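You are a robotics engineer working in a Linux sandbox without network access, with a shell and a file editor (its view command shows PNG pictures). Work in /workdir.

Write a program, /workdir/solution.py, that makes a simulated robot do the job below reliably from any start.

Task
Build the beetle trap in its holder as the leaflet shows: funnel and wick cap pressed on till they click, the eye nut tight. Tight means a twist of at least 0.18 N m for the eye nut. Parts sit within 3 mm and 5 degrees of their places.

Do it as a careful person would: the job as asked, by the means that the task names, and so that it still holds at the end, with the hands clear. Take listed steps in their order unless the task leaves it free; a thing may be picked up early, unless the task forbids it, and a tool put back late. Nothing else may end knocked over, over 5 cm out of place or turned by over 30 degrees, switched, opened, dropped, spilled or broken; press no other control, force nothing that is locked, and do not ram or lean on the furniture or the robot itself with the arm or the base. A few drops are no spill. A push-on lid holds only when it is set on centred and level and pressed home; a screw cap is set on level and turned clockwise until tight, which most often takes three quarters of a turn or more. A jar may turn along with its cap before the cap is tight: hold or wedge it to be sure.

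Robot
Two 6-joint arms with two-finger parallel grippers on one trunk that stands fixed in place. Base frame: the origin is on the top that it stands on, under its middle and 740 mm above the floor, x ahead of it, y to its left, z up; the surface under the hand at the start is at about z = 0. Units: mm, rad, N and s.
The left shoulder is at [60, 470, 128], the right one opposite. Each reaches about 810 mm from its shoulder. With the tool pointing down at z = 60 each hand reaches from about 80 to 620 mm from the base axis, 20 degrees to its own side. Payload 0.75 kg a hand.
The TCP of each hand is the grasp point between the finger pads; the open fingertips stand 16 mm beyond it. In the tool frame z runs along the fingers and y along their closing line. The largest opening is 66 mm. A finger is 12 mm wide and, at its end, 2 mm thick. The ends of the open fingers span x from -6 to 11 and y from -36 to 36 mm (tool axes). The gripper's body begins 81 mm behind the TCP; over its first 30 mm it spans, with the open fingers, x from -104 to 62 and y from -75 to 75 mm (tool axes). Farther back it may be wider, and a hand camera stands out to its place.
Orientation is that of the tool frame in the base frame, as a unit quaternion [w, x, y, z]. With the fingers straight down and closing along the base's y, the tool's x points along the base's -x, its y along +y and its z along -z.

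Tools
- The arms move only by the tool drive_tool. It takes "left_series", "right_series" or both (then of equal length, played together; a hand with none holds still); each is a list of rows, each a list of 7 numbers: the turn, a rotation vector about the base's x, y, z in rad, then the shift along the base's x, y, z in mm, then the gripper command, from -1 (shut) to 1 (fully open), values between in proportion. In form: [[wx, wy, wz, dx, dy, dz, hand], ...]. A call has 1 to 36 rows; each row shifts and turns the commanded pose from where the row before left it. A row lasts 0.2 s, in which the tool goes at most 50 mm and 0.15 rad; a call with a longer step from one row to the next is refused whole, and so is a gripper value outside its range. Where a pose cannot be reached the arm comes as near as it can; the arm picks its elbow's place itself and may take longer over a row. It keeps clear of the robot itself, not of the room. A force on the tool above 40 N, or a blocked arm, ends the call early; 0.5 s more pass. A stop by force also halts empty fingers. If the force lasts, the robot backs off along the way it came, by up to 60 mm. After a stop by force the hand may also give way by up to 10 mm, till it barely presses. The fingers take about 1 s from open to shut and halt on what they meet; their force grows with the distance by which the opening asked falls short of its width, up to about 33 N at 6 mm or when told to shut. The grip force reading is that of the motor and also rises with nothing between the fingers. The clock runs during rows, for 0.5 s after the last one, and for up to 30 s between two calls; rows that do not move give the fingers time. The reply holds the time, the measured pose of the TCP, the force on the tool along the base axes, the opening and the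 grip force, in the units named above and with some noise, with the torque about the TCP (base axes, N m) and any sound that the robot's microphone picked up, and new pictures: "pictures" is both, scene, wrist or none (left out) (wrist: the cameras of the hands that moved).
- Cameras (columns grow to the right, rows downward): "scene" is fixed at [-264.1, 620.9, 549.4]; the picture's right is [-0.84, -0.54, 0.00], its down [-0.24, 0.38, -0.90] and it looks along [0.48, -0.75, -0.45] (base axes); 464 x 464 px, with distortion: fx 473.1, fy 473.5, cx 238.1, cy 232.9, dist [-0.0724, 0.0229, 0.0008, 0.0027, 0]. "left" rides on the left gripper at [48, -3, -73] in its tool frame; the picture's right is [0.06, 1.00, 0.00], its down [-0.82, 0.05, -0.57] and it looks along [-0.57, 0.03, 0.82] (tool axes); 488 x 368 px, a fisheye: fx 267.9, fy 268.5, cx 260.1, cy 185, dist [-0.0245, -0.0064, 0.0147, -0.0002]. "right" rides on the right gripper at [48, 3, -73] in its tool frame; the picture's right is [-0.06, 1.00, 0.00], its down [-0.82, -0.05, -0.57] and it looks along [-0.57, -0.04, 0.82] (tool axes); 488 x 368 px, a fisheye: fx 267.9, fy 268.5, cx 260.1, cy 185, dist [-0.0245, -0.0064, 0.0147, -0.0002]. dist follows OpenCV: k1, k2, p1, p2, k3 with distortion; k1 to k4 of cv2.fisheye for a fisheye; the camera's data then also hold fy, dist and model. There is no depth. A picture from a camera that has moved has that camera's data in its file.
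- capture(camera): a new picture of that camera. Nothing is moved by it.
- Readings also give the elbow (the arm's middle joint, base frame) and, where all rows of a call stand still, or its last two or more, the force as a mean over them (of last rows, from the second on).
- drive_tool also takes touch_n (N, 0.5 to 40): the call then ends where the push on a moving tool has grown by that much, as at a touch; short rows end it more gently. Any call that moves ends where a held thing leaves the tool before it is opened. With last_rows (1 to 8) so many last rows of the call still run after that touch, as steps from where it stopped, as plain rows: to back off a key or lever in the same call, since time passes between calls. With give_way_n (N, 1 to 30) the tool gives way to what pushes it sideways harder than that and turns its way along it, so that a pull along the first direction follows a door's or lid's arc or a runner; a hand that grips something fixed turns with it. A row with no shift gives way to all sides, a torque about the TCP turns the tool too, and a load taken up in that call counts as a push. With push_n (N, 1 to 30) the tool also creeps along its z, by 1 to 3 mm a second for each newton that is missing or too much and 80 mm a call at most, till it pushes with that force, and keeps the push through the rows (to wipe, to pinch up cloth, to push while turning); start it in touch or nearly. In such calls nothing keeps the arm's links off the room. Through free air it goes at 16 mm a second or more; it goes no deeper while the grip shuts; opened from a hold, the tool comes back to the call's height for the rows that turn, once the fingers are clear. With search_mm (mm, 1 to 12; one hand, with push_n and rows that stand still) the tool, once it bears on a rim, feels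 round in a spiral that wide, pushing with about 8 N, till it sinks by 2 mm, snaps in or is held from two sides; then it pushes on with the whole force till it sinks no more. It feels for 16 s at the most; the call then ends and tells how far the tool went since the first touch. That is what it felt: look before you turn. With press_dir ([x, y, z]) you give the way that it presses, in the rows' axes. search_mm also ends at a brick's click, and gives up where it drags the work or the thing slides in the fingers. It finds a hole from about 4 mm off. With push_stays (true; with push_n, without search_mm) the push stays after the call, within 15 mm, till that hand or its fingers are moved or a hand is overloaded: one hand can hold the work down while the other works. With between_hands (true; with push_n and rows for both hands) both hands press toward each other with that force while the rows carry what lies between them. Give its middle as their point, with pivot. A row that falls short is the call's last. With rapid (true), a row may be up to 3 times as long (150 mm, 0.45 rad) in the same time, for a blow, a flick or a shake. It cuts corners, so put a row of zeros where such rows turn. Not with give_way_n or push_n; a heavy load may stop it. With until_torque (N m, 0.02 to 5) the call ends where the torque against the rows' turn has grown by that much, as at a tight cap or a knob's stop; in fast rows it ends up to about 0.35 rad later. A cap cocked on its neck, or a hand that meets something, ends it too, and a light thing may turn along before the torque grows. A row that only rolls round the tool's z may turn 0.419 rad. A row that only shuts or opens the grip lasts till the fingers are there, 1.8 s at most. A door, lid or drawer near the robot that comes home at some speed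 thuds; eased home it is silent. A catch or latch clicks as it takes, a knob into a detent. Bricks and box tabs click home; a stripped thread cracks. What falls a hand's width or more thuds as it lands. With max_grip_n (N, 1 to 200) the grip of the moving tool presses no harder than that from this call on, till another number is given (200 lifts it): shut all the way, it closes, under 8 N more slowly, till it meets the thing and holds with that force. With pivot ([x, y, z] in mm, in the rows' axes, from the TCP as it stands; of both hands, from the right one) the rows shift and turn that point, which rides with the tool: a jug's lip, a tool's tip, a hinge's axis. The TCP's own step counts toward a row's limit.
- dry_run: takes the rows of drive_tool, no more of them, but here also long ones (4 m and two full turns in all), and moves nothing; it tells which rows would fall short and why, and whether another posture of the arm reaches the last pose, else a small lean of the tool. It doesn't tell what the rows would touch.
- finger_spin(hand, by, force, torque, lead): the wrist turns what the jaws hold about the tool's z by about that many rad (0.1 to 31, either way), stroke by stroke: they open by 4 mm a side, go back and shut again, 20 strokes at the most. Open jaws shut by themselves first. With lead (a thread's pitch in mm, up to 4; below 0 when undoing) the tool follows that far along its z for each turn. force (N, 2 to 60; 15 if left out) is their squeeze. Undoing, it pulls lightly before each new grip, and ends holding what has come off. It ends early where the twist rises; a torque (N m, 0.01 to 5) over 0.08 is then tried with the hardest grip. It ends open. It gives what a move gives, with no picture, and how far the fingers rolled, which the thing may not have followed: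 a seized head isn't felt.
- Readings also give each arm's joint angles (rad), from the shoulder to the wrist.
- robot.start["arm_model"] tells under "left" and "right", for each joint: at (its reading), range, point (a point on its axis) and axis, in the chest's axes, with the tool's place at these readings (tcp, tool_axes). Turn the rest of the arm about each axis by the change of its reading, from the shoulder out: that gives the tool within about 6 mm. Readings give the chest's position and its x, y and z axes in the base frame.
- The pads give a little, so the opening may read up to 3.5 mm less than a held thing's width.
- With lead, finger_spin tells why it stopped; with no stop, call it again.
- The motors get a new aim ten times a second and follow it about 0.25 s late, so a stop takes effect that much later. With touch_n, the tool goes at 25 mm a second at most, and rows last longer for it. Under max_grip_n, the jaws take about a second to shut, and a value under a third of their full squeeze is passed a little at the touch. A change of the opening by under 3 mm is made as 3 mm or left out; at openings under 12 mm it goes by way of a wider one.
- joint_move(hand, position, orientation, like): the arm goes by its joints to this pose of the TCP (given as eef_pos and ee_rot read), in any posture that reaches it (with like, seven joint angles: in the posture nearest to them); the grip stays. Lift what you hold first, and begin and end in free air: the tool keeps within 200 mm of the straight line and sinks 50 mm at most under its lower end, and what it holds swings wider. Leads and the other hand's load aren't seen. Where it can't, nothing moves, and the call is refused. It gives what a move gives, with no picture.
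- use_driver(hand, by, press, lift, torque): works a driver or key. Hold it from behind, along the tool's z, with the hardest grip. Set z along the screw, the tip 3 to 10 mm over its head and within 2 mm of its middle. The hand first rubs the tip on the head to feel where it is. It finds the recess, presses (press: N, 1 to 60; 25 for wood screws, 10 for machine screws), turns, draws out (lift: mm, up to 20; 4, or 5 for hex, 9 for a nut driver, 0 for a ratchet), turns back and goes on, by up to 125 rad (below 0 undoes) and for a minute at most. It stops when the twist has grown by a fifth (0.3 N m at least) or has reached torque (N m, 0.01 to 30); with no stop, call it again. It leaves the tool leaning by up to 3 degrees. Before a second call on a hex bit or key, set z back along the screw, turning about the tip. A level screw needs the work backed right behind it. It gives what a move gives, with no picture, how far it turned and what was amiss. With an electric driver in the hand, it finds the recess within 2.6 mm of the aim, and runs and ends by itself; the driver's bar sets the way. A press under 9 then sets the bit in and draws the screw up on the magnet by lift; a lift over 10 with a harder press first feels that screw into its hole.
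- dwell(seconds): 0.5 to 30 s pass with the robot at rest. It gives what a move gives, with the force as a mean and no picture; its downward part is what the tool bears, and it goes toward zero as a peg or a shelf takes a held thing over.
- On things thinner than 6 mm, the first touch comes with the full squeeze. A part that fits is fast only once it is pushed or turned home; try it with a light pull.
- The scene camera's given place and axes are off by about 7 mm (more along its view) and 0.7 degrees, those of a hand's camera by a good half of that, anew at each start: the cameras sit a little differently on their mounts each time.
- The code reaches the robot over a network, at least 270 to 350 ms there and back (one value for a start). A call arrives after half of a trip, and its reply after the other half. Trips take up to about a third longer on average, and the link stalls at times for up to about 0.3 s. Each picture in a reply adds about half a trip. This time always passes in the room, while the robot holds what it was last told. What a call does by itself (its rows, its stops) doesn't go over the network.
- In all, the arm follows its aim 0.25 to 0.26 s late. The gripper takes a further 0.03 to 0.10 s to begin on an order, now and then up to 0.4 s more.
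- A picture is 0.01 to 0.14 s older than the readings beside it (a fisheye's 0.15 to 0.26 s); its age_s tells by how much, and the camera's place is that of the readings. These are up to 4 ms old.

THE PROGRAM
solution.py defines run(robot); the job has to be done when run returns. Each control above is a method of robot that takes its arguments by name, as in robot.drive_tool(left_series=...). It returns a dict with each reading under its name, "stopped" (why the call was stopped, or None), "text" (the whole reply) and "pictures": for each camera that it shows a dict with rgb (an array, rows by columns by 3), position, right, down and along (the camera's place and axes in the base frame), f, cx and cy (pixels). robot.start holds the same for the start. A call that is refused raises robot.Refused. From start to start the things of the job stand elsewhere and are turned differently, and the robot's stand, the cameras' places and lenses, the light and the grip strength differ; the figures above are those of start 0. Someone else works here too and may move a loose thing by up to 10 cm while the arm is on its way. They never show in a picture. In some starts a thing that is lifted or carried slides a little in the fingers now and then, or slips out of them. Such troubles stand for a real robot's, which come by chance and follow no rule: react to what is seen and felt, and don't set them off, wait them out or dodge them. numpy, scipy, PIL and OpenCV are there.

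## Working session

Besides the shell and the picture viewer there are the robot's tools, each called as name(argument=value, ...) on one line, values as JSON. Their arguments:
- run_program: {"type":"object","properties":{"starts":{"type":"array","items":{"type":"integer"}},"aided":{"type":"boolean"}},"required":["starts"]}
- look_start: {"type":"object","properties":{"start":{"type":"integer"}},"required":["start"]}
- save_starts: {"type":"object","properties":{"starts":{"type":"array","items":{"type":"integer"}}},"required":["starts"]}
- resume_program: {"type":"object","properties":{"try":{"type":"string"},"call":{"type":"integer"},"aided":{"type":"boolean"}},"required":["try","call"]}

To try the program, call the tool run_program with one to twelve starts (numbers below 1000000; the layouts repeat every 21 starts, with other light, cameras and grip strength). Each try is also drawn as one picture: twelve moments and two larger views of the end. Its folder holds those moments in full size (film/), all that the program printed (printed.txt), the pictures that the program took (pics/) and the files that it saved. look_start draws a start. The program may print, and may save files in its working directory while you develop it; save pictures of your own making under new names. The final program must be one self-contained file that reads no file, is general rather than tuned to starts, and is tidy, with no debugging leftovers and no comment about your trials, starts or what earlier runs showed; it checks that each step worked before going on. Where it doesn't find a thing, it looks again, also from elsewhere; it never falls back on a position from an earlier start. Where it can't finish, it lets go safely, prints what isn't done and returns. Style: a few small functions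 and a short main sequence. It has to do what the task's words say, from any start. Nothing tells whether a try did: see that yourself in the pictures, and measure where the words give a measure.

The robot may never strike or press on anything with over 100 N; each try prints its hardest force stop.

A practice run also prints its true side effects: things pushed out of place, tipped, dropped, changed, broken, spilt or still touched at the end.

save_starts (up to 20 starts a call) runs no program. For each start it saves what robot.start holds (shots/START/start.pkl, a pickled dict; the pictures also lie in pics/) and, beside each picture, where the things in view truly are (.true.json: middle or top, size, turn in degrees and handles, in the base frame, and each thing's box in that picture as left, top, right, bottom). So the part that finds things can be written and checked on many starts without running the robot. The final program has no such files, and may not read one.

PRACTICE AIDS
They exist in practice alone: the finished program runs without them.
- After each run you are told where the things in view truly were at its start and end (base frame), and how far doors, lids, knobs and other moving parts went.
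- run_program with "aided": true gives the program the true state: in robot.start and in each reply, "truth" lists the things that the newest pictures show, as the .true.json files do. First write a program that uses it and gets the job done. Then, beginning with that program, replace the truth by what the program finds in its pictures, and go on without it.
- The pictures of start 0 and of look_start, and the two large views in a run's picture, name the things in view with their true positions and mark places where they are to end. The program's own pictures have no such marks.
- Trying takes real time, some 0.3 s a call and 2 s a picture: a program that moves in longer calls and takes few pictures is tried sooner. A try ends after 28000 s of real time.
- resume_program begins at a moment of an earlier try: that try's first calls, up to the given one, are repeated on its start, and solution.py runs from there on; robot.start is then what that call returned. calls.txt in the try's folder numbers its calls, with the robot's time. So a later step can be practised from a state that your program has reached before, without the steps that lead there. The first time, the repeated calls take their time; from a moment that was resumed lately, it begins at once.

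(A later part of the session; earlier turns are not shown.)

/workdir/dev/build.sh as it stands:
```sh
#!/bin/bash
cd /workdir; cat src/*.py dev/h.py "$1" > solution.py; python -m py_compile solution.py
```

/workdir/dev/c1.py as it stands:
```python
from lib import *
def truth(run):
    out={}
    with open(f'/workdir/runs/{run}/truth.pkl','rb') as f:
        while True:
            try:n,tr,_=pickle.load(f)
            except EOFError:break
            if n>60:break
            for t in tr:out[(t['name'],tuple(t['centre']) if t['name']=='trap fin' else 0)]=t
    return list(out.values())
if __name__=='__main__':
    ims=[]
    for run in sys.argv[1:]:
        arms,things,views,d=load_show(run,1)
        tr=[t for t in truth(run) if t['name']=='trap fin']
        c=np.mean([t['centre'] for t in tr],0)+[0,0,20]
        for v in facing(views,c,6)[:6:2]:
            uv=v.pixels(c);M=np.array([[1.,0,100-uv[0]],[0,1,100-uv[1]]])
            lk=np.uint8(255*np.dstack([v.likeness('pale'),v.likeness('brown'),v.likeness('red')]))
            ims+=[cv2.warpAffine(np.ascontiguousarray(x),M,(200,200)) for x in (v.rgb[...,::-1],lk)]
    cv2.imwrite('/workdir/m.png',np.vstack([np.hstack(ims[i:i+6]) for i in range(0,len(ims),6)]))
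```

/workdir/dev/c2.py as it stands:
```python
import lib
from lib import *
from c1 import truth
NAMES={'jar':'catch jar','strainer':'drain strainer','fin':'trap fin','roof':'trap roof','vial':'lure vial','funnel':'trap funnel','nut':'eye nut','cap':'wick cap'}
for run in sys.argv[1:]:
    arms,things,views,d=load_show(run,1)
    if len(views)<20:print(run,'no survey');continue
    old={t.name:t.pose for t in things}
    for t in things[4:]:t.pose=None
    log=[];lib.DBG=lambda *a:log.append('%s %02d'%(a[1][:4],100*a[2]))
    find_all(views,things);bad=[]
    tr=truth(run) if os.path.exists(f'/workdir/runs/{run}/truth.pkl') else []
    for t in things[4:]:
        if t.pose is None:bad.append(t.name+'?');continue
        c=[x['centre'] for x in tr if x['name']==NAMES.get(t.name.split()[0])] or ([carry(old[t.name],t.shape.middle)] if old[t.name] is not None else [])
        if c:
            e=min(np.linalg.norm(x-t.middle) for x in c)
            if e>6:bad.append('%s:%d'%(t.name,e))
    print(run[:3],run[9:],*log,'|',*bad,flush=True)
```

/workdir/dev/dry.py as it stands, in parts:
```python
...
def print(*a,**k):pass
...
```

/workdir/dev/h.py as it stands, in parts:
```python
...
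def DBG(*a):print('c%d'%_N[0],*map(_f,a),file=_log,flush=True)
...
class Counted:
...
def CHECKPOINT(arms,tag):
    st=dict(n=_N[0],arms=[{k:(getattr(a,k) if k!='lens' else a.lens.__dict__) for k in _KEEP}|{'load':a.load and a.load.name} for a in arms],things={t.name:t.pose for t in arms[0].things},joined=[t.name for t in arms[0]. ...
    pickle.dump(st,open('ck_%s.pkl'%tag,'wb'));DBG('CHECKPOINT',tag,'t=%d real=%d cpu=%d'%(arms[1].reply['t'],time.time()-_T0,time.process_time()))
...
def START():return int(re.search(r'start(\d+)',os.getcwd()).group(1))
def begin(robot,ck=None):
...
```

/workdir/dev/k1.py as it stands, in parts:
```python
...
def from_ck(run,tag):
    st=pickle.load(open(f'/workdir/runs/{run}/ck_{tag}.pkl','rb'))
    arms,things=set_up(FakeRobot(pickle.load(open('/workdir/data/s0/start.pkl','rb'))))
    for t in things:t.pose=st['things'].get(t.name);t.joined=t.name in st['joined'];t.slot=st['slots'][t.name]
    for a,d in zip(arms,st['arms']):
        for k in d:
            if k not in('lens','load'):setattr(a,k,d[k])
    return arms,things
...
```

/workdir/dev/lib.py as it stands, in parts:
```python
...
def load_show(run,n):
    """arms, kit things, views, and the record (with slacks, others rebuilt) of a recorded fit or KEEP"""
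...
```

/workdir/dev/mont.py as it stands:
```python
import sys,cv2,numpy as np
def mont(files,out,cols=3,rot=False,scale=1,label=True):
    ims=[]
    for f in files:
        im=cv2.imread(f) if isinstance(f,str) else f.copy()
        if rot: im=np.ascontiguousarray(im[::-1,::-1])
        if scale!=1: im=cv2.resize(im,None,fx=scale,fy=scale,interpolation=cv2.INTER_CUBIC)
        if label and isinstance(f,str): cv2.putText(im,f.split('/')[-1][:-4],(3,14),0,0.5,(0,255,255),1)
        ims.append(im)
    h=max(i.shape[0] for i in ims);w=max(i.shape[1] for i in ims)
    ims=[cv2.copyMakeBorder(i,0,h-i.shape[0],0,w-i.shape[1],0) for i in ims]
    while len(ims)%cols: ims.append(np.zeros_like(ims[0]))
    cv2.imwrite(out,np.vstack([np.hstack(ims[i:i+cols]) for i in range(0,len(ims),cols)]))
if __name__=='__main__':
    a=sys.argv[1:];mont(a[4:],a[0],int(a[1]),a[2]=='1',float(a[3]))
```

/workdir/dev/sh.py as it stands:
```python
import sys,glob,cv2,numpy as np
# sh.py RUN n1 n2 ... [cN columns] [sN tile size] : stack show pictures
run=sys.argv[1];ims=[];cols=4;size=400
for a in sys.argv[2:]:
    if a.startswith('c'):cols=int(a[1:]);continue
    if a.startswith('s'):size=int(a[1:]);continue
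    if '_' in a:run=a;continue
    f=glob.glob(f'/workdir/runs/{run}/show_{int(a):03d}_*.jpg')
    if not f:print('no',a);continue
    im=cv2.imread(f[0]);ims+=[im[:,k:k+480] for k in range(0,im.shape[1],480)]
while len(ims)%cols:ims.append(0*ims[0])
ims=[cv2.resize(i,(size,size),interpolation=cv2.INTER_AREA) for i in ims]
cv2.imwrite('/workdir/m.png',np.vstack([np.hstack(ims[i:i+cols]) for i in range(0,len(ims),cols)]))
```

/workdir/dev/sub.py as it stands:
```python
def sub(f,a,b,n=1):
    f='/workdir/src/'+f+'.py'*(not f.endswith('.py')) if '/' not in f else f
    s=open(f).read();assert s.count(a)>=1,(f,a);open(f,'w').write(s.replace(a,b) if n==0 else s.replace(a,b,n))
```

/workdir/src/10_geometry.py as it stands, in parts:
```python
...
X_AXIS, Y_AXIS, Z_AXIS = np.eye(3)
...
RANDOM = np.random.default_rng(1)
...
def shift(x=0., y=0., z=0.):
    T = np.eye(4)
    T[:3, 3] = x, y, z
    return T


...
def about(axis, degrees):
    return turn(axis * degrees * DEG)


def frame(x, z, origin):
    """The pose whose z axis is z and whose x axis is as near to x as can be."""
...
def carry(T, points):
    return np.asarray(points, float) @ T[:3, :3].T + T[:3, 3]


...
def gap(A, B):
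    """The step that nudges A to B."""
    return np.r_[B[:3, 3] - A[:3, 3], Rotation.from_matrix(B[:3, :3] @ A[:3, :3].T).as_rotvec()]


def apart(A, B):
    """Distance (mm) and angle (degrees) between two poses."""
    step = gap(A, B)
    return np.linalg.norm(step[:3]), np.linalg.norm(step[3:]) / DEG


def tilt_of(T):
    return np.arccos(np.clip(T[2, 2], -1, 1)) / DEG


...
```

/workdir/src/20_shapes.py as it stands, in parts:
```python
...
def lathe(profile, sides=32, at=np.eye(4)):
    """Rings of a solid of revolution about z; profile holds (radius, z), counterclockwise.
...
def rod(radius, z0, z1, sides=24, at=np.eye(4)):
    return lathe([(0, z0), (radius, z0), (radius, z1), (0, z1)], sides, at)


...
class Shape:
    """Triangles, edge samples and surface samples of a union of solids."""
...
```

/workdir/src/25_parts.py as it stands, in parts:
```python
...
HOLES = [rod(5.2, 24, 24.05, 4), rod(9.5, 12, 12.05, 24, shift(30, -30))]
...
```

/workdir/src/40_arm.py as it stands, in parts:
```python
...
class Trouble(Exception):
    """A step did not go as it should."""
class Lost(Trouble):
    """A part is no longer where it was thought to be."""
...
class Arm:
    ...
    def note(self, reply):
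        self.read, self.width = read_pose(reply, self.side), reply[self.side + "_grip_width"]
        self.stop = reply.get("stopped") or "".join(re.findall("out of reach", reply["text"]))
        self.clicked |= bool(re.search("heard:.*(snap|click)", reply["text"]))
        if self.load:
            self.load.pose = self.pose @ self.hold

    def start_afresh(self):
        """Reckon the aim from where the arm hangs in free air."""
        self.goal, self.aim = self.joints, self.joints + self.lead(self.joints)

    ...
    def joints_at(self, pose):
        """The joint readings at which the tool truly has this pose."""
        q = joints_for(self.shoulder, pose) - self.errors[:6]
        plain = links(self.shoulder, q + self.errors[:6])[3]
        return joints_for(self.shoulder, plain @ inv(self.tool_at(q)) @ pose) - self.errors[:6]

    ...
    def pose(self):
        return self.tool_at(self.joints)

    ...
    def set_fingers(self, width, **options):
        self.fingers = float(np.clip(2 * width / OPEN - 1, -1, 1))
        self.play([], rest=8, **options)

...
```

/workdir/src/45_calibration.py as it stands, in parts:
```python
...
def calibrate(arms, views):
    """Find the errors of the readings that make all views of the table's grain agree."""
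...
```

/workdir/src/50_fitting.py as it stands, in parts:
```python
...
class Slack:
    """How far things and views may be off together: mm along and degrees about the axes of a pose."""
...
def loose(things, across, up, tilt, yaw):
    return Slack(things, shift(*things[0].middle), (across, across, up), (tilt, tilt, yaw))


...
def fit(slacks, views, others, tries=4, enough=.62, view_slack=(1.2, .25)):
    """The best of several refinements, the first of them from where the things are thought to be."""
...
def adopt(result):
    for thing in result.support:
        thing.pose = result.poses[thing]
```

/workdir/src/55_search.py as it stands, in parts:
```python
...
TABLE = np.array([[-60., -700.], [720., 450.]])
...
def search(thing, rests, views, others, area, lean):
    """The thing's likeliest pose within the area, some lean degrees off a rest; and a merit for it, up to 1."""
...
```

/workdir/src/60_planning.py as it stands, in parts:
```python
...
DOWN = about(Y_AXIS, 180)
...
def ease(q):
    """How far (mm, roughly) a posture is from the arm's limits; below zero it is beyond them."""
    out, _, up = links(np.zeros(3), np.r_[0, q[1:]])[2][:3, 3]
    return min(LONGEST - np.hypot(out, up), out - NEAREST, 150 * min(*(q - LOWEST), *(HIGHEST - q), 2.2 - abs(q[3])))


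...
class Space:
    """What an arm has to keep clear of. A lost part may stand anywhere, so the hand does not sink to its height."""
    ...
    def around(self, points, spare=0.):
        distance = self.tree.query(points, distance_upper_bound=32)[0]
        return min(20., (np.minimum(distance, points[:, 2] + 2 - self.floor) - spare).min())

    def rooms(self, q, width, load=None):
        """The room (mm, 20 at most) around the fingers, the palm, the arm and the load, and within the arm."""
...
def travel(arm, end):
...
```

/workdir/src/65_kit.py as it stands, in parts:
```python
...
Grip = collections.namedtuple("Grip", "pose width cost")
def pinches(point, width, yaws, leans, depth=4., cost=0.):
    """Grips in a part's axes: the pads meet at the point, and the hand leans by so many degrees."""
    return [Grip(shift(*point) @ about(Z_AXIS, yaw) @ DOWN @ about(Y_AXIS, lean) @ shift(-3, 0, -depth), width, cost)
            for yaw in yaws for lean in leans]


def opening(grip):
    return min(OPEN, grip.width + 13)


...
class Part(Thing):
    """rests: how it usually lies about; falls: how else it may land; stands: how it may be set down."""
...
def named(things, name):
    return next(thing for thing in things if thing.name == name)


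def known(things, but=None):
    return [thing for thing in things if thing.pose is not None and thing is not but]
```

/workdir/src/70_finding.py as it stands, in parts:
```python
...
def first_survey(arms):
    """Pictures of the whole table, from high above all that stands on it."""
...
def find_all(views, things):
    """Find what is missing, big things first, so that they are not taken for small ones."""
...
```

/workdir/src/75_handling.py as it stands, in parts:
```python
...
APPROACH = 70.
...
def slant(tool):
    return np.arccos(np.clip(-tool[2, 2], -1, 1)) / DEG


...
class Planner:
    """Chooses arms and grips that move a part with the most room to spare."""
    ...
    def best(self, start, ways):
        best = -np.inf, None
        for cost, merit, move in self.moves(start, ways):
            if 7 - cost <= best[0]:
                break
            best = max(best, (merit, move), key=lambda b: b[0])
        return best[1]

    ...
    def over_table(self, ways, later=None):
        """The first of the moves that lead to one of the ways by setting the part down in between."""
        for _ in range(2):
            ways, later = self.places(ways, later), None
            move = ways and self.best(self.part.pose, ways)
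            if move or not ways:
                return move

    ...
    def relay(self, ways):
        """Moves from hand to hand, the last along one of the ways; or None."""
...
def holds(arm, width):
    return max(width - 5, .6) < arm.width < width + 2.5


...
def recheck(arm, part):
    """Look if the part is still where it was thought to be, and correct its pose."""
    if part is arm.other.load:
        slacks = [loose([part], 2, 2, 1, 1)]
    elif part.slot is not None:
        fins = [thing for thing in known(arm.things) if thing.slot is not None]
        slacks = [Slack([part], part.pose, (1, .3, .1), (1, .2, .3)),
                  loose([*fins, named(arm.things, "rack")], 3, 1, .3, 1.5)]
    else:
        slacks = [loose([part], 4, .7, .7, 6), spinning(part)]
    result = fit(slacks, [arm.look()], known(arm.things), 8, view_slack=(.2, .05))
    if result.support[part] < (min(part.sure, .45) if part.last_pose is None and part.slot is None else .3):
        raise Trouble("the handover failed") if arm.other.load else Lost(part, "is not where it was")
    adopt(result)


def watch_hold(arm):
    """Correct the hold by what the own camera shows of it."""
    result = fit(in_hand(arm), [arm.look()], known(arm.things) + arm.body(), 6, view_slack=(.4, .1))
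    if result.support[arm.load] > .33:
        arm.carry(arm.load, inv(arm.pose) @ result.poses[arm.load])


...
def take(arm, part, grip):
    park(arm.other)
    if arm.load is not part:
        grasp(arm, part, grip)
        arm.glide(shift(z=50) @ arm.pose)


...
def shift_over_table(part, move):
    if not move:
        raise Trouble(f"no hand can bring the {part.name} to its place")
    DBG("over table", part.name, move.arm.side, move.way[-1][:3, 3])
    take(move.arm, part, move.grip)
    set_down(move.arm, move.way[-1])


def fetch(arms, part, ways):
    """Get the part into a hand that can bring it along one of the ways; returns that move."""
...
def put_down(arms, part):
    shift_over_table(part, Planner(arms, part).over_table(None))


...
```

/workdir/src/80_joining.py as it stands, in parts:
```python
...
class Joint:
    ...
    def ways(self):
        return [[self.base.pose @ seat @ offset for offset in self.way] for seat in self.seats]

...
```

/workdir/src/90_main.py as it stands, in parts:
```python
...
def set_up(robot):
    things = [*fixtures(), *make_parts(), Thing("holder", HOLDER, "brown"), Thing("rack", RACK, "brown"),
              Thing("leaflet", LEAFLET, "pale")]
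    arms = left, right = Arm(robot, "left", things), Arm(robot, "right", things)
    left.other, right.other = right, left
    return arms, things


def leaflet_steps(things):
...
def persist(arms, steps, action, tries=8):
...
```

View /workdir/m.png

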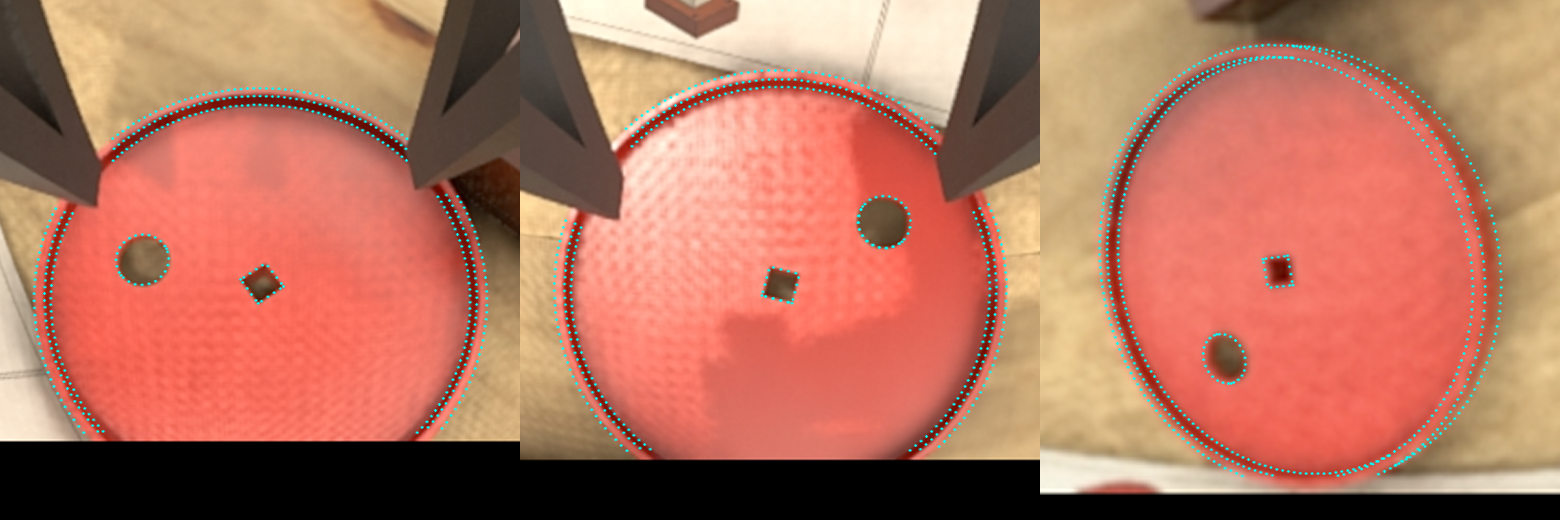

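```bash
cd /workdir/dev && export OMP_NUM_THREADS=1 OPENBLAS_NUM_THREADS=1 && cat res.py k1.py | head -40; python - <<'E'
from sub import sub
sub('25_parts','''HOLES = [rod(5.2, 24, 24.05, 4), rod(9.5, 12, 12.05, 24, shift(30, -30))]
ROOF = Shape([lathe([(0, 0), (78.7, 0), (78.7, 12), (16, 12), (16, 24), (0, 24)], 48), *HOLES], 2.5)
''','''HOLES = [rod(5.2, z, z + .05, 4) for z in (6.95, 24)] + [rod(9.5, z, z + .05, 24, shift(30, -30)) for z in (6.95, 12)]
ROOF = Shape([lathe([(0, 7), (75, 7), (75, 0), (78.7, 0), (78.7, 12), (16, 12), (16, 24), (0, 24)], 48), *HOLES], 2.5)
''')
sub('65_kit','''def make_nut():''','''def make_roof():
    """Upside down, it is taken between its rim and the vial's hole, and turned over from hand to hand."""
    by_knob = pinches((0, 0, 20), 32., range(0, 360, 20), range(-30, 31, 10), 11.)
    by_faces = [Grip(about(Z_AXIS, angle) @ frame(way * Y_AXIS, -X_AXIS, (72, 0, 6)) @ shift(-3), 12., 0.)
                for angle in (135, 75, 195) for way in (1, -1)]
    roof = Part("roof", ROOF, "red", .42, by_knob, [(0,)], [(180,)], spare_grips=by_faces)
    roof.grips += pinches((45.2, -45.2, 9.5), 29., (45, 225), (165, 180, 195), 12.5)
    return roof


def make_nut():''')
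sub('65_kit','''        Part("roof", ROOF, "red", .42, pinches((0, 0, 20), 32., range(0, 360, 20), range(-30, 31, 10), 11.), upright),
''','''        make_roof(),
''')
sub('75_handling','''    if part.round:
''','''    if part.round and abs(inv(grip.pose)[1, 3]) < 1:
''')
sub('75_handling','''        a, b = giver.grip.pose[:3, 2], taker.grip.pose[:3, 2]
''','''        a, b = giver.grip.pose[:3, 2], taker.grip.pose[:3, 2] + .01 * giver.grip.pose[:3, 0]
''')
sub('75_handling','''        moves = [move] if move else part.spare_grips and planner.relay(ways)
''','''        aside = not move and part.stands and planner.over_table(ways)
        moves = [move] if move else not aside and part.spare_grips and planner.relay(ways)
''')
sub('75_handling','''shift_over_table(part, part.stands and planner.over_table(ways))''','''shift_over_table(part, aside)''')
sub('75_handling','''    shift_over_table(part, Planner(arms, part).over_table(None))
''','''    """Set the part down on a free place, if its grip allows that."""
    move = Planner(arms, part).over_table(None)
    if move:
        shift_over_table(part, move)
''')
E
cat > e6.py <<'E'
from lib import *
for run,n,c in (('050_start76',31,(432,-212)),('050_start76',1,(360,-620)),('050_start46',1,(356,-613)),('050_start72',28,None),('046_start118',29,None),('046_start136',1,None),('046_start157',1,None)):
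    arms,things,views,d=load_show(run,n);roof=named(things,'roof');roof.pose=None
    print(run,n,len(views),['%.2f'%search(roof,[r],views,known(things),TABLE if c is None else around(np.array(c,float),170),.5)[0] for r in roof.rests+roof.falls])
E
python e6.py; python c2.py 050_start76 050_start46 046_start136
```

```text
def run(robot):
    try:
        ck=open('/workdir/dev/ck.txt').read().strip()
        arms,things=begin(robot,ck%START() if '%' in ck else ck);steps=leaflet_steps(things);name=ck.split('ck_')[1][:-4]
        k=([s.part.name.replace(' ','') for s in steps]+['found']).index(name)+1
        for step in steps[k%(len(steps)+1):]:
            persist(arms,functools.partial(step.make,arms));CHECKPOINT(arms,step.part.name.replace(' ',''))
    except Exception:DBG(traceback.format_exc())
from lib import *
def from_ck(run,tag):
    st=pickle.load(open(f'/workdir/runs/{run}/ck_{tag}.pkl','rb'))
    arms,things=set_up(FakeRobot(pickle.load(open('/workdir/data/s0/start.pkl','rb'))))
    for t in things:t.pose=st['things'].get(t.name);t.joined=t.name in st['joined'];t.slot=st['slots'][t.name]
    for a,d in zip(arms,st['arms']):
        for k in d:
            if k not in('lens','load'):setattr(a,k,d[k])
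    return arms,things
def put(arm,deg):
    q=np.array(deg)*DEG;arm.read=links(arm.shoulder,q)[3];arm.goal=q;return q
def nearest(arm,q=None):
    out=[]
    for b in arm.body(q):
        P=carry(b.pose,b.shape.cloud);T=cKDTree(P)
        out+=[(round(T.query(carry(t.pose,t.shape.cloud))[0].min()),b.name,t.name) for t in known(arm.things)+arm.other.body() if t is not arm.load]
        out.append((round(P[:,2].min()),b.name,'table'))
    return sorted(out)[:5]
if __name__=='__main__':
    arms,things=from_ck('046_start34','nut')
    L=[l.split() for l in open('/workdir/runs/046_start34/joints.txt')]
    for l in L:
        if int(l[0]) in(1026,1027):
            v=np.array(l[5:],float).reshape(6,6);a=arms[int(l[1])];put(a,v[5]/DEG);print(l[:5],a.pose[:3,3],nearest(a),Space(a).clearance(a.joints,66))
050_start76 31 20 ['0.46', '0.52']
050_start76 1 25 ['0.67', '0.35']
050_start46 1 25 ['0.61', '0.36']
050_start72 28 18 ['0.64', '0.35']
046_start118 29 17 ['0.67', '0.36']
046_start136 1 25 ['0.66', '0.35']
046_start157 1 25 ['0.64', '0.34']
050 76 roof 65 fin  65 funn 61 hold 62 leaf 71 jar 59 stra 54 cap 75 nut 68 vial 56 | roof:6 fin 1:7 fin 2:7 fin 3:7 fin 4:7 funnel:6 jar:6 strainer:6 cap:6 nut:7 vial:6
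050 46 roof 61 fin  62 funn 60 hold 60 leaf 30 jar 55 stra 50 cap 58 cap 50 cap 00 cap 17 vial 40 | cap? leaflet?
046 136 roof 65 fin  67 funn 51 hold 64 leaf 70 jar 65 stra 54 cap 50 cap 14 cap 14 nut 65 vial 08 vial 54 | cap?
```

```bash
cd /workdir/dev && export OMP_NUM_THREADS=1 OPENBLAS_NUM_THREADS=1 && python - <<'E'
from sub import sub
sub('75_handling','''    if not holds(arm, grip.width):
        arm.set_fingers(opening(grip))
        arm.move(part.pose @ grip.pose @ shift(z=-APPROACH))
        part.grips = [g._replace(cost=g.cost + 2 * (apart(g.pose, planned_grip)[1] < 25)) for g in part.grips]
        raise Trouble(f"the hand missed the {part.name}")
''','''    if not holds(arm, grip.width):
        give_up_grip(arm, part, grip)
''')
sub('75_handling','''def grasp(arm, part, grip):''','''def give_up_grip(arm, part, grip):
    """Draw back after a miss; grips like this one become less welcome, most of all if the arm was held up."""
    empty, penalty = arm.width < .6, 2 if arm.fingers == -1 else 5
    arm.set_fingers(opening(grip))
    arm.move(part.pose @ grip.pose @ shift(z=-APPROACH))
    part.grips = [g._replace(cost=g.cost + penalty * (apart(g.pose, grip.pose)[1] < 25)) for g in part.grips]
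    if empty and not arm.other.load:
        raise Lost(part, "was not between the fingers")
    raise Trouble(f"the hand missed the {part.name}")


def grasp(arm, part, grip):''')
sub('75_handling','''    planned, planned_grip = part.pose, grip.pose
''','''    planned, planned_tool = part.pose, part.pose @ grip.pose
''')
sub('75_handling','apart(planned @ planned_grip, ','apart(planned_tool, ')
E
cat > res2.py <<'E'
def run(robot):
    """resume after a slip: ck.txt = checkpoint, call, part"""
    try:
        ck,call,name=open('/workdir/dev/ck.txt').read().split();live=robot.start
        arms,things=begin(robot,ck);steps=leaflet_steps(things);_N[0]=int(call)
        for a in arms:
            a.note(live);a.start_afresh();a.aim=a.joints if a.side=='right' else a.aim
        part=named(things,name);part.last_pose,part.pose=arms[1].pose@DOWN,None
        for step in steps:
            if not step.part.joined:
                persist(arms,steps,functools.partial(step.make,arms));CHECKPOINT(arms,step.part.name.replace(' ',''))
                if step.part is part:break
    except Exception:DBG(traceback.format_exc())
E
echo "050_start76/ck_fin4.pkl 398 roof" > ck.txt; cat > e7.py <<'E'
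from k1 import *
arms,things=from_ck('050_start76','fin4');steps=leaflet_steps(things);roof=named(things,'roof')
for xy in ((432,-212),(360,-600),(300,-400),(150,-300),(250,60)):
  for yaw in (0,130,250):
    roof.pose=shift(*xy)@about(Z_AXIS,yaw)@roof.falls[0];t0=time.time();P=Planner(arms,roof);w=steps[7].ways
    a=P.best(roof.pose,w),P.over_table(w);t1=time.time();m=P.relay(w)
    print(xy,yaw,a,m and [(x.arm.side,x.grip.width,round(slant(x.way[-1]@x.grip.pose)),round(tilt_of(x.way[-1]))) for x in m],'%.0f %.0f'%(t1-t0,time.time()-t1),flush=True)
E
python e7.py
```

```text
(432, -212) 0 (None, None) [('right', 29.0, 39, 141), ('left', 12.0, 48, 42), ('right', 32.0, 0, 0)] 20 0
(432, -212) 130 (None, None) None 14 0
(432, -212) 250 (None, None) [('right', 29.0, 45, 135), ('left', 12.0, 62, 56), ('right', 32.0, 0, 0)] 24 0
(360, -600) 0 (None, None) [('right', 29.0, 39, 141), ('left', 12.0, 57, 33), ('right', 32.0, 0, 0)] 13 0
(360, -600) 130 (None, None) [('right', 29.0, 50, 130), ('left', 12.0, 40, 73), ('right', 32.0, 0, 0)] 23 0
(360, -600) 250 (None, None) [('right', 29.0, 37, 143), ('left', 12.0, 58, 75), ('right', 32.0, 0, 0)] 29 0
(300, -400) 0 (None, None) [('right', 29.0, 37, 143), ('left', 12.0, 52, 53), ('right', 32.0, 0, 0)] 23 0
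(300, -400) 130 (None, None) [('right', 29.0, 54, 126), ('left', 12.0, 65, 36), ('right', 32.0, 0, 0)] 24 0
(300, -400) 250 (None, None) [('right', 29.0, 44, 136), ('left', 12.0, 46, 44), ('right', 32.0, 0, 0)] 22 0
(150, -300) 0 (None, None) [('right', 29.0, 44, 142), ('left', 12.0, 49, 44), ('right', 32.0, 0, 0)] 17 0
(150, -300) 130 (None, None) [('right', 29.0, 45, 135), ('left', 12.0, 58, 43), ('right', 32.0, 0, 0)] 21 0
(150, -300) 250 (None, None) [('right', 29.0, 42, 138), ('left', 12.0, 54, 36), ('right', 32.0, 0, 0)] 18 0
(250, 60) 0 (None, None) [('left', 29.0, 95, 85), ('right', 32.0, 0, 0)] 19 0
(250, 60) 130 (None, None) [('left', 29.0, 92, 88), ('right', 32.0, 0, 0)] 24 0
(250, 60) 250 (None, None) None 22 0
```

```bash
cd /workdir && dev/build.sh dev/res2.py && echo ok
```

```text
ok
```

resume_program(try="050_start76", call=398, aided=true)

```text
start 76: the program ran to its end; ended at 1718 s after 115 calls; force stops 0; side effects: bt roof is still touched; picture: runs/051_start76/film.png
truly, at the start (base frame, mm): catch jar middle [216.0, -6.0, 38.0], turned -110.0 degrees; drain strainer middle [172.0, 75.0, 29.0], turned -157.0 degrees; trap fin middle [398.0, 209.0, 70.0], turned 20.0 degrees; trap fin middle [413.0, 166.0, 70.0], turned 20.0 degrees; trap fin middle [428.0, 124.0, 70.0], turned 20.0 degrees; trap fin middle [443.0, 81.0, 70.0], turned 20.0 degrees; trap roof middle [360.0, -620.0, 12.0], turned -17.0 degrees; lure vial middle [294.0, -34.0, 30.0], turned -57.0 degrees; trap funnel middle [69.0, -239.0, 77.0], turned 126.0 degrees; eye nut middle [223.0, -489.0, 8.0], turned -5.0 degrees; wick cap middle [313.0, -397.0, 10.0], turned 97.0 degrees; trap leaflet middle [616.0, -219.0, 133.0], turned -104.0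 degrees; fin rack middle [398.0, 137.0, 22.0], turned -70.0 degrees
truly, at the end (base frame, mm): catch jar middle [290.0, -140.0, 46.0], turned -180.0 degrees; drain strainer middle [291.0, -139.0, 41.0], turned -179.0 degrees; trap fin middle [290.0, -178.0, 179.0], turned -90.0 degrees; trap fin middle [250.0, -139.0, 179.0], turned 180.0 degrees; trap fin middle [290.0, -100.0, 179.0], turned 90.0 degrees; trap fin middle [328.0, -140.0, 179.0], turned 0.0 degrees; trap roof middle [256.0, -11.0, 331.0], turned -46.0 degrees; lure vial middle [294.0, -34.0, 30.0], turned -57.0 degrees; trap funnel middle [290.0, -140.0, 174.0], turned 180.0 degrees; eye nut middle [223.0, -489.0, 8.0], turned -5.0 degrees; wick cap middle [313.0, -397.0, 10.0], turned 97.0 degrees; fin rack middle [398.0, 136.0, 22.0], turned -71.0 degrees
the handover failed; trying again
the handover failed; trying again
the handover failed; trying again
the handover failed; trying again
the handover failed; trying again
the handover failed; trying again
the handover failed; trying again
the hand missed the roof
```

```bash
cd /workdir && export OMP_NUM_THREADS=1 OPENBLAS_NUM_THREADS=1; cut -c1-150 runs/051_start76/dbg.txt | head -44; python dev/sh.py 051_start76 3 4 5 6 7 10 11 12
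```

```text
c444 KEEP 1
c444 #2 shows_at roof 7 [-0.2 -0.1 0.2 0.3 0.4 0.6] E<-93 21 318 t-173 y0> 0s
c444 find roof 0.51 [431.0 -213.7 23.2] 179.77
c444 moves roof ('right', 43) ('left', 55) ('right', 0)
c446 #3 recheck roof 78 [-0.2 0.6 -0.0 0.2 0.0 -0.0] E<-7 2 -1 t-0 y0> 0s
c450 take [-0.5 0.7 0.3 0.2 0.2 -0.1]
c451 grip roof 27.30 29.00 33.00
c455 #4 recheck roof 74 [1.1 -2.1 -1.6 -0.4 -0.1 -0.2] E<-5 -2 -2 t-0 y0> 0s
c459 take [0.3 -0.2 -0.3 0.1 0.2 0.1]
c460 grip roof 9.10 12.00 32.80
c467 EVENT roof truly off by [7.0 9.4 -7.1] tilt 48
c467 #5 recheck roof 25 [-0.0 0.7 0.8 0.9 1.0 1.1] E<-7 -9 8 t-9 y0> 0s
c468 TROUBLE the handover failed
c468 moves roof ('left', 44) ('right', 0)
c472 #6 recheck roof 28 [0.8 3.3 0.2 0.5 0.8 0.9] E<-8 -8 5 t-9 y0> 0s
c473 TROUBLE the handover failed
c473 moves roof ('left', 63) ('right', 0)
c478 #7 recheck roof 23 [-0.3 0.6 1.3 0.6 0.7 0.8] E<-15 -7 8 t-7 y0> 0s
c479 TROUBLE the handover failed
c479 moves roof ('left', 59) ('right', 0)
c483 #8 recheck roof 23 [-0.2 0.4 1.3 0.8 0.5 0.7] E<-10 -8 9 t-8 y0> 0s
c484 TROUBLE the handover failed
c484 moves roof ('left', 65) ('right', 0)
c488 #9 recheck roof 22 [0.2 0.1 1.7 1.3 0.4 0.4] E<-6 -9 11 t-8 y0> 0s
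c489 TROUBLE the handover failed
c489 moves roof ('left', 47) ('right', 0)
c494 #10 recheck roof 23 [0.0 0.4 1.4 0.4 0.8 0.9] E<-6 -11 7 t-9 y0> 0s
c495 TROUBLE the handover failed
c495 moves roof ('left', 58) ('right', 0)
c500 #11 recheck roof 23 [2.0 2.0 -0.8 0.3 -0.9 -0.3] E<-10 -7 7 t-8 y0> 0s
c501 TROUBLE the handover failed
c501 moves roof ('left', 58) ('right', 0)
c505 #12 recheck roof 31 [3.0 5.7 -2.3 0.5 -0.8 0.6] E<-9 -3 5 t-7 y0> 0s
c509 take [0.0 -0.4 0.1 0.3 -0.2 -0.1]
c510 grip roof 0.00 32.00 26.00
c513 TROUBLE the hand missed the roof
c513 Traceback (most recent call last):
  File "solution.py", line 2208, in run
    persist(arms,steps,functools.partial(step.make,arms));CHECKPOINT(arms,step.part.name.replace(' ',''))
    ~~~~~~~^^^^^^^^^^^^^^^^^^^^^^^^^^^^^^^^^^^^^^^^^^^^^^
  File "solution.py", line 2051, in persist
    raise Trouble("giving up")
<run_path>.Trouble: giving up
```

View /workdir/m.png

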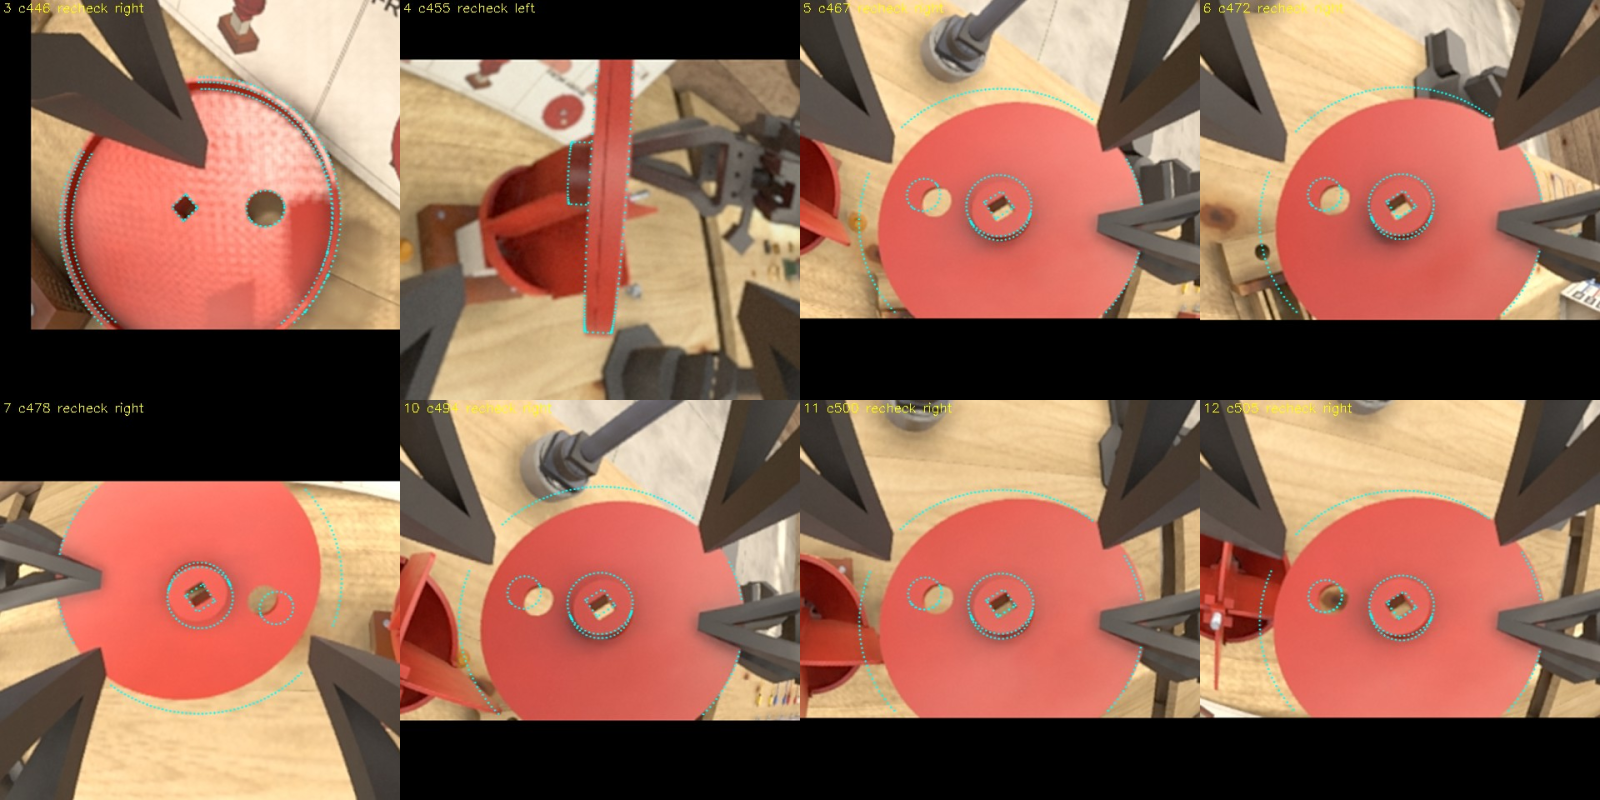

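```bash
cd /workdir/dev && export OMP_NUM_THREADS=1 OPENBLAS_NUM_THREADS=1 && python - <<'E'
from sub import sub
sub('75_handling','''        slacks = [loose([part], 2, 2, 1, 1)]
''','''        slacks = [loose([part], 2, 2, 1, 1), Slack([part], arm.other.pose, 0, (8, 3, 2) if part.shape is ROOF else 0)]
''')
sub('75_handling','''Lost(part, "is not where it was")
    adopt(result)
''','''Lost(part, "is not where it was")
    adopt(result)
    if part is arm.other.load:
        arm.other.carry(part, inv(arm.other.pose) @ part.pose)
''')
sub('65_kit','''    roof.grips += pinches((45.2, -45.2, 9.5), 29., (45, 225), (165, 180, 195), 12.5)
''','''    roof.grips += pinches((45.2, -45.2, 9.5), 29., (45, 225), (165, 180, 195), 12.5)
    for angle in range(0, 360, 45):
        roof.grips += pinches(carry(about(Z_AXIS, angle), (0, 77, 3)), 3.7, (angle, angle + 180), (180,), 12., 4.)
''')
sub('65_kit','''it is taken between its rim and the vial's hole, and turned''','''it is taken between its rim and the vial's hole, or by the rim, and turned''')
E
cat > e8.py <<'E'
from lib import *
for n in (4,5,6,7,8,9,10,11,12):
    arms,things,views,d=load_show('051_start76',n);roof=named(things,'roof');giver=[t for t in views[0].hands if t.name=='palm'][0].pose
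    r=fit(d['slacks']+[Slack([roof],giver,0,(8,3,2))],views,d['others'],8,view_slack=(.2,.05))
    print(n,'%.2f'%r.support[roof],gap(inv(giver)@roof.pose,inv(giver)@r.poses[roof])*[1,1,1,57,57,57],carry(r.poses[roof],ROOF.middle)-d['truth']['trap roof'][1][0]['centre'])
E
python e8.py; sed 's/^        for step in steps:/        part.grips=[g for g in part.grips if g.width!=29]\n        for step in steps:/' res2.py > res3.py; cd ..; dev/build.sh dev/res3.py
```

```text
4 0.74 [ 0.36 -2.92  0.09  0.42  0.03 -0.23] [-5.02 -1.83 -2.2 ]
5 0.74 [ 1.46 12.11 -5.18 -9.41  1.96  0.56] [-6.81  0.57 -0.86]
6 0.73 [ 1.47 12.86 -5.11 -9.56  1.87  0.39] [-7.4   0.38 -1.61]
7 0.86 [ 1.7  12.83 -5.53 -9.35  1.81  0.31] [-6.87  0.57 -1.36]
8 0.80 [ 1.82 12.94 -5.61 -9.63  2.34  0.56] [-6.36  0.86 -1.22]
9 0.76 [ 1.82 12.46 -5.59 -9.89  2.03  0.51] [-7.03  0.18 -0.04]
10 0.76 [ 1.55 13.2  -5.72 -9.72  2.09  0.49] [-6.77  0.48 -1.65]
11 0.77 [ 1.5  13.09 -5.99 -9.74  1.65  0.5 ] [-6.41  0.35 -1.43]
12 0.83 [ 1.18 13.37 -5.89 -9.7   1.55  0.52] [-6.21  1.21 -1.72]
```

resume_program(try="050_start76", call=398, aided=true)

```text
start 76: the program ran to its end; ended at 1504 s after 80 calls; force stops 0; side effects: none; picture: runs/052_start76/film.png
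truly, at the start (base frame, mm): catch jar middle [216.0, -6.0, 38.0], turned -110.0 degrees; drain strainer middle [172.0, 75.0, 29.0], turned -157.0 degrees; trap fin middle [398.0, 209.0, 70.0], turned 20.0 degrees; trap fin middle [413.0, 166.0, 70.0], turned 20.0 degrees; trap fin middle [428.0, 124.0, 70.0], turned 20.0 degrees; trap fin middle [443.0, 81.0, 70.0], turned 20.0 degrees; trap roof middle [360.0, -620.0, 12.0], turned -17.0 degrees; lure vial middle [294.0, -34.0, 30.0], turned -57.0 degrees; trap funnel middle [69.0, -239.0, 77.0], turned 126.0 degrees; eye nut middle [223.0, -489.0, 8.0], turned -5.0 degrees; wick cap middle [313.0, -397.0, 10.0], turned 97.0 degrees; trap leaflet middle [616.0, -219.0, 133.0], turned -104.0 degrees; fin rack middle [398.0, 137.0, 22.0], turned -70.0 degrees
truly, at the end (base frame, mm): catch jar middle [290.0, -140.0, 46.0], turned 179.0 degrees; drain strainer middle [290.0, -141.0, 41.0], turned 179.0 degrees; trap fin middle [289.0, -179.0, 179.0], turned -92.0 degrees; trap fin middle [251.0, -139.0, 179.0], turned 179.0 degrees; trap fin middle [291.0, -100.0, 179.0], turned 89.0 degrees; trap fin middle [330.0, -141.0, 179.0], turned -1.0 degrees; trap roof middle [290.0, -140.0, 247.0], turned -91.0 degrees; lure vial middle [294.0, -34.0, 30.0], turned -57.0 degrees; trap funnel middle [290.0, -140.0, 174.0], turned 179.0 degrees; eye nut middle [233.0, -464.0, 9.0], turned -10.0 degrees; wick cap middle [309.0, -400.0, 10.0], turned 100.0 degrees; fin rack middle [398.0, 136.0, 22.0], turned -71.0 degrees; trap leaflet middle [616.0, -219.0, 133.0], turned -104.0 degrees
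```

```bash
cd /workdir && export OMP_NUM_THREADS=1 OPENBLAS_NUM_THREADS=1; cut -c1-150 runs/052_start76/dbg.txt | head -24
```

```text
c414 SOUND heard: thud
c415 EVENT nut truly off by [18.0 22.4 1.6] tilt 92
c445 KEEP 1
c445 #2 shows_at roof 10 [0.4 -0.3 -0.1 -1.0 0.8 -0.3] E<-2 296 226 t-5 y-4> 0s
c445 #3 shows_at roof 0 [0.0 0.0 0.0 0.0 0.0 0.0] E<-5 299 308 t-6 y-35> 0s
c445 find roof 0.00 False False
c445 find roof 0.59 [280.6 -433.9 3.3] 5.34
c445 moves roof ('right', 0)
c447 #4 recheck roof 84 [-0.9 1.6 3.0 -0.3 0.7 -1.7] E<-6 2 -1 t-0 y0> 0s
c451 take [-0.9 -0.0 -0.6 0.2 -0.1 -0.3]
c452 grip roof 30.90 32.00 32.70
c461 #5 sight roof 74 53 71 77 62 75 [0.5 -1.1 0.2 -0.1 -0.3 0.2] E<-6 0 -2 t0 y0> E<-6 1 -2 t0 y0> 1s
c461 measured roof [1.3 0.5 42.6 0.1 -0.2 0.3]
c462 follow [0.0 0.0 40.5] [1.3 0.1 0.3 0.1 -0.2 0.4]
c463 follow [0.0 0.0 37.5] [-0.2 0.9 1.1 0.3 0.3 -0.3]
c464 follow [0.0 0.0 34.5] [-0.7 -0.2 1.5 0.3 0.1 -0.3]
c465 follow [0.0 0.0 24.5] [-0.4 -1.8 -3.4 -0.3 -0.2 0.1]
c466 follow [0.0 0.0 20.5] [0.1 -1.3 0.7 -0.3 -0.2 0.2]
c467 follow [0.0 0.0 16.5] [0.2 -0.0 0.2 -0.1 0.1 0.2]
c468 stud [-0.6 -0.8 0.0] 0.85 [0.2 -0.0 16.7 -0.1 0.1 0.2]
c469 follow [0.0 0.0 16.0] [-0.4 1.1 -0.1 0.2 0.1 -0.4]
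c470 follow [0.0 0.0 5.0] [0.5 0.2 -0.3 0.0 0.1 -0.1]
c471 press 4 [0.5 -0.2 0.1 -0.1 0.1 0.2] [6.7 9.9 10.1]
c472 relaxed [0.5 -0.3 0.2 -0.1 0.1 0.2] [5.4 10.7 9.7]
```

```bash
cd /workdir && cat > dev/flip.py <<'E'
def run(robot):
    try:
        arms,things=set_up(Counted(robot));steps=leaflet_steps(things);roof=named(things,'roof');R=arms[1]
        views=first_survey(arms);calibrate(arms,views);find_all(views,things)
        home=roof.pose;m=Planner(arms,roof).best(roof.pose,None);take(m.arm,roof,m.grip);R=m.arm
        S=Space(R);best=[]
        for k in range(4000):
            a=RANDOM.uniform(0,6.28);T=frame(RANDOM.normal(size=3),[np.cos(a),np.sin(a),RANDOM.uniform(.15,.5)],home[:3,3]+[*RANDOM.uniform(-90,90,2),RANDOM.uniform(90,150)])
            q=R.joints_at(T)
            if ease(q)>5 and S.rooms(q,45,carry(R.hold,ROOF.cloud)).min()>8:best.append((T[2,3]-150*T[2,2],k,q))
        DBG('options',len(best));travel(R,min(best)[2]);DBG('LAY',R.pose[:3,3],tilt_of(roof.pose));R.carry(None);R.set_fingers(66);Lost(roof,'');R.move(shift(z=100)@R.pose)
        if START()%2:roof.grips=[g for g in roof.grips if g.width!=29]
        H=named(things,'holder').pose;ways=[[H@shift(z=z)@about(Z_AXIS,-90) for z in (280,235)]]
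        def act():
            mv=fetch(arms,roof,ways);travel(mv.arm,mv.arm.joints_at(ways[0][0]@inv(mv.arm.hold)));watch_hold(mv.arm)
        persist(arms,steps,act,5);DBG('GOT IT');put_down(arms,roof)
    except Exception:DBG(traceback.format_exc())
E
dev/build.sh dev/flip.py
```

```text
(no output)
```

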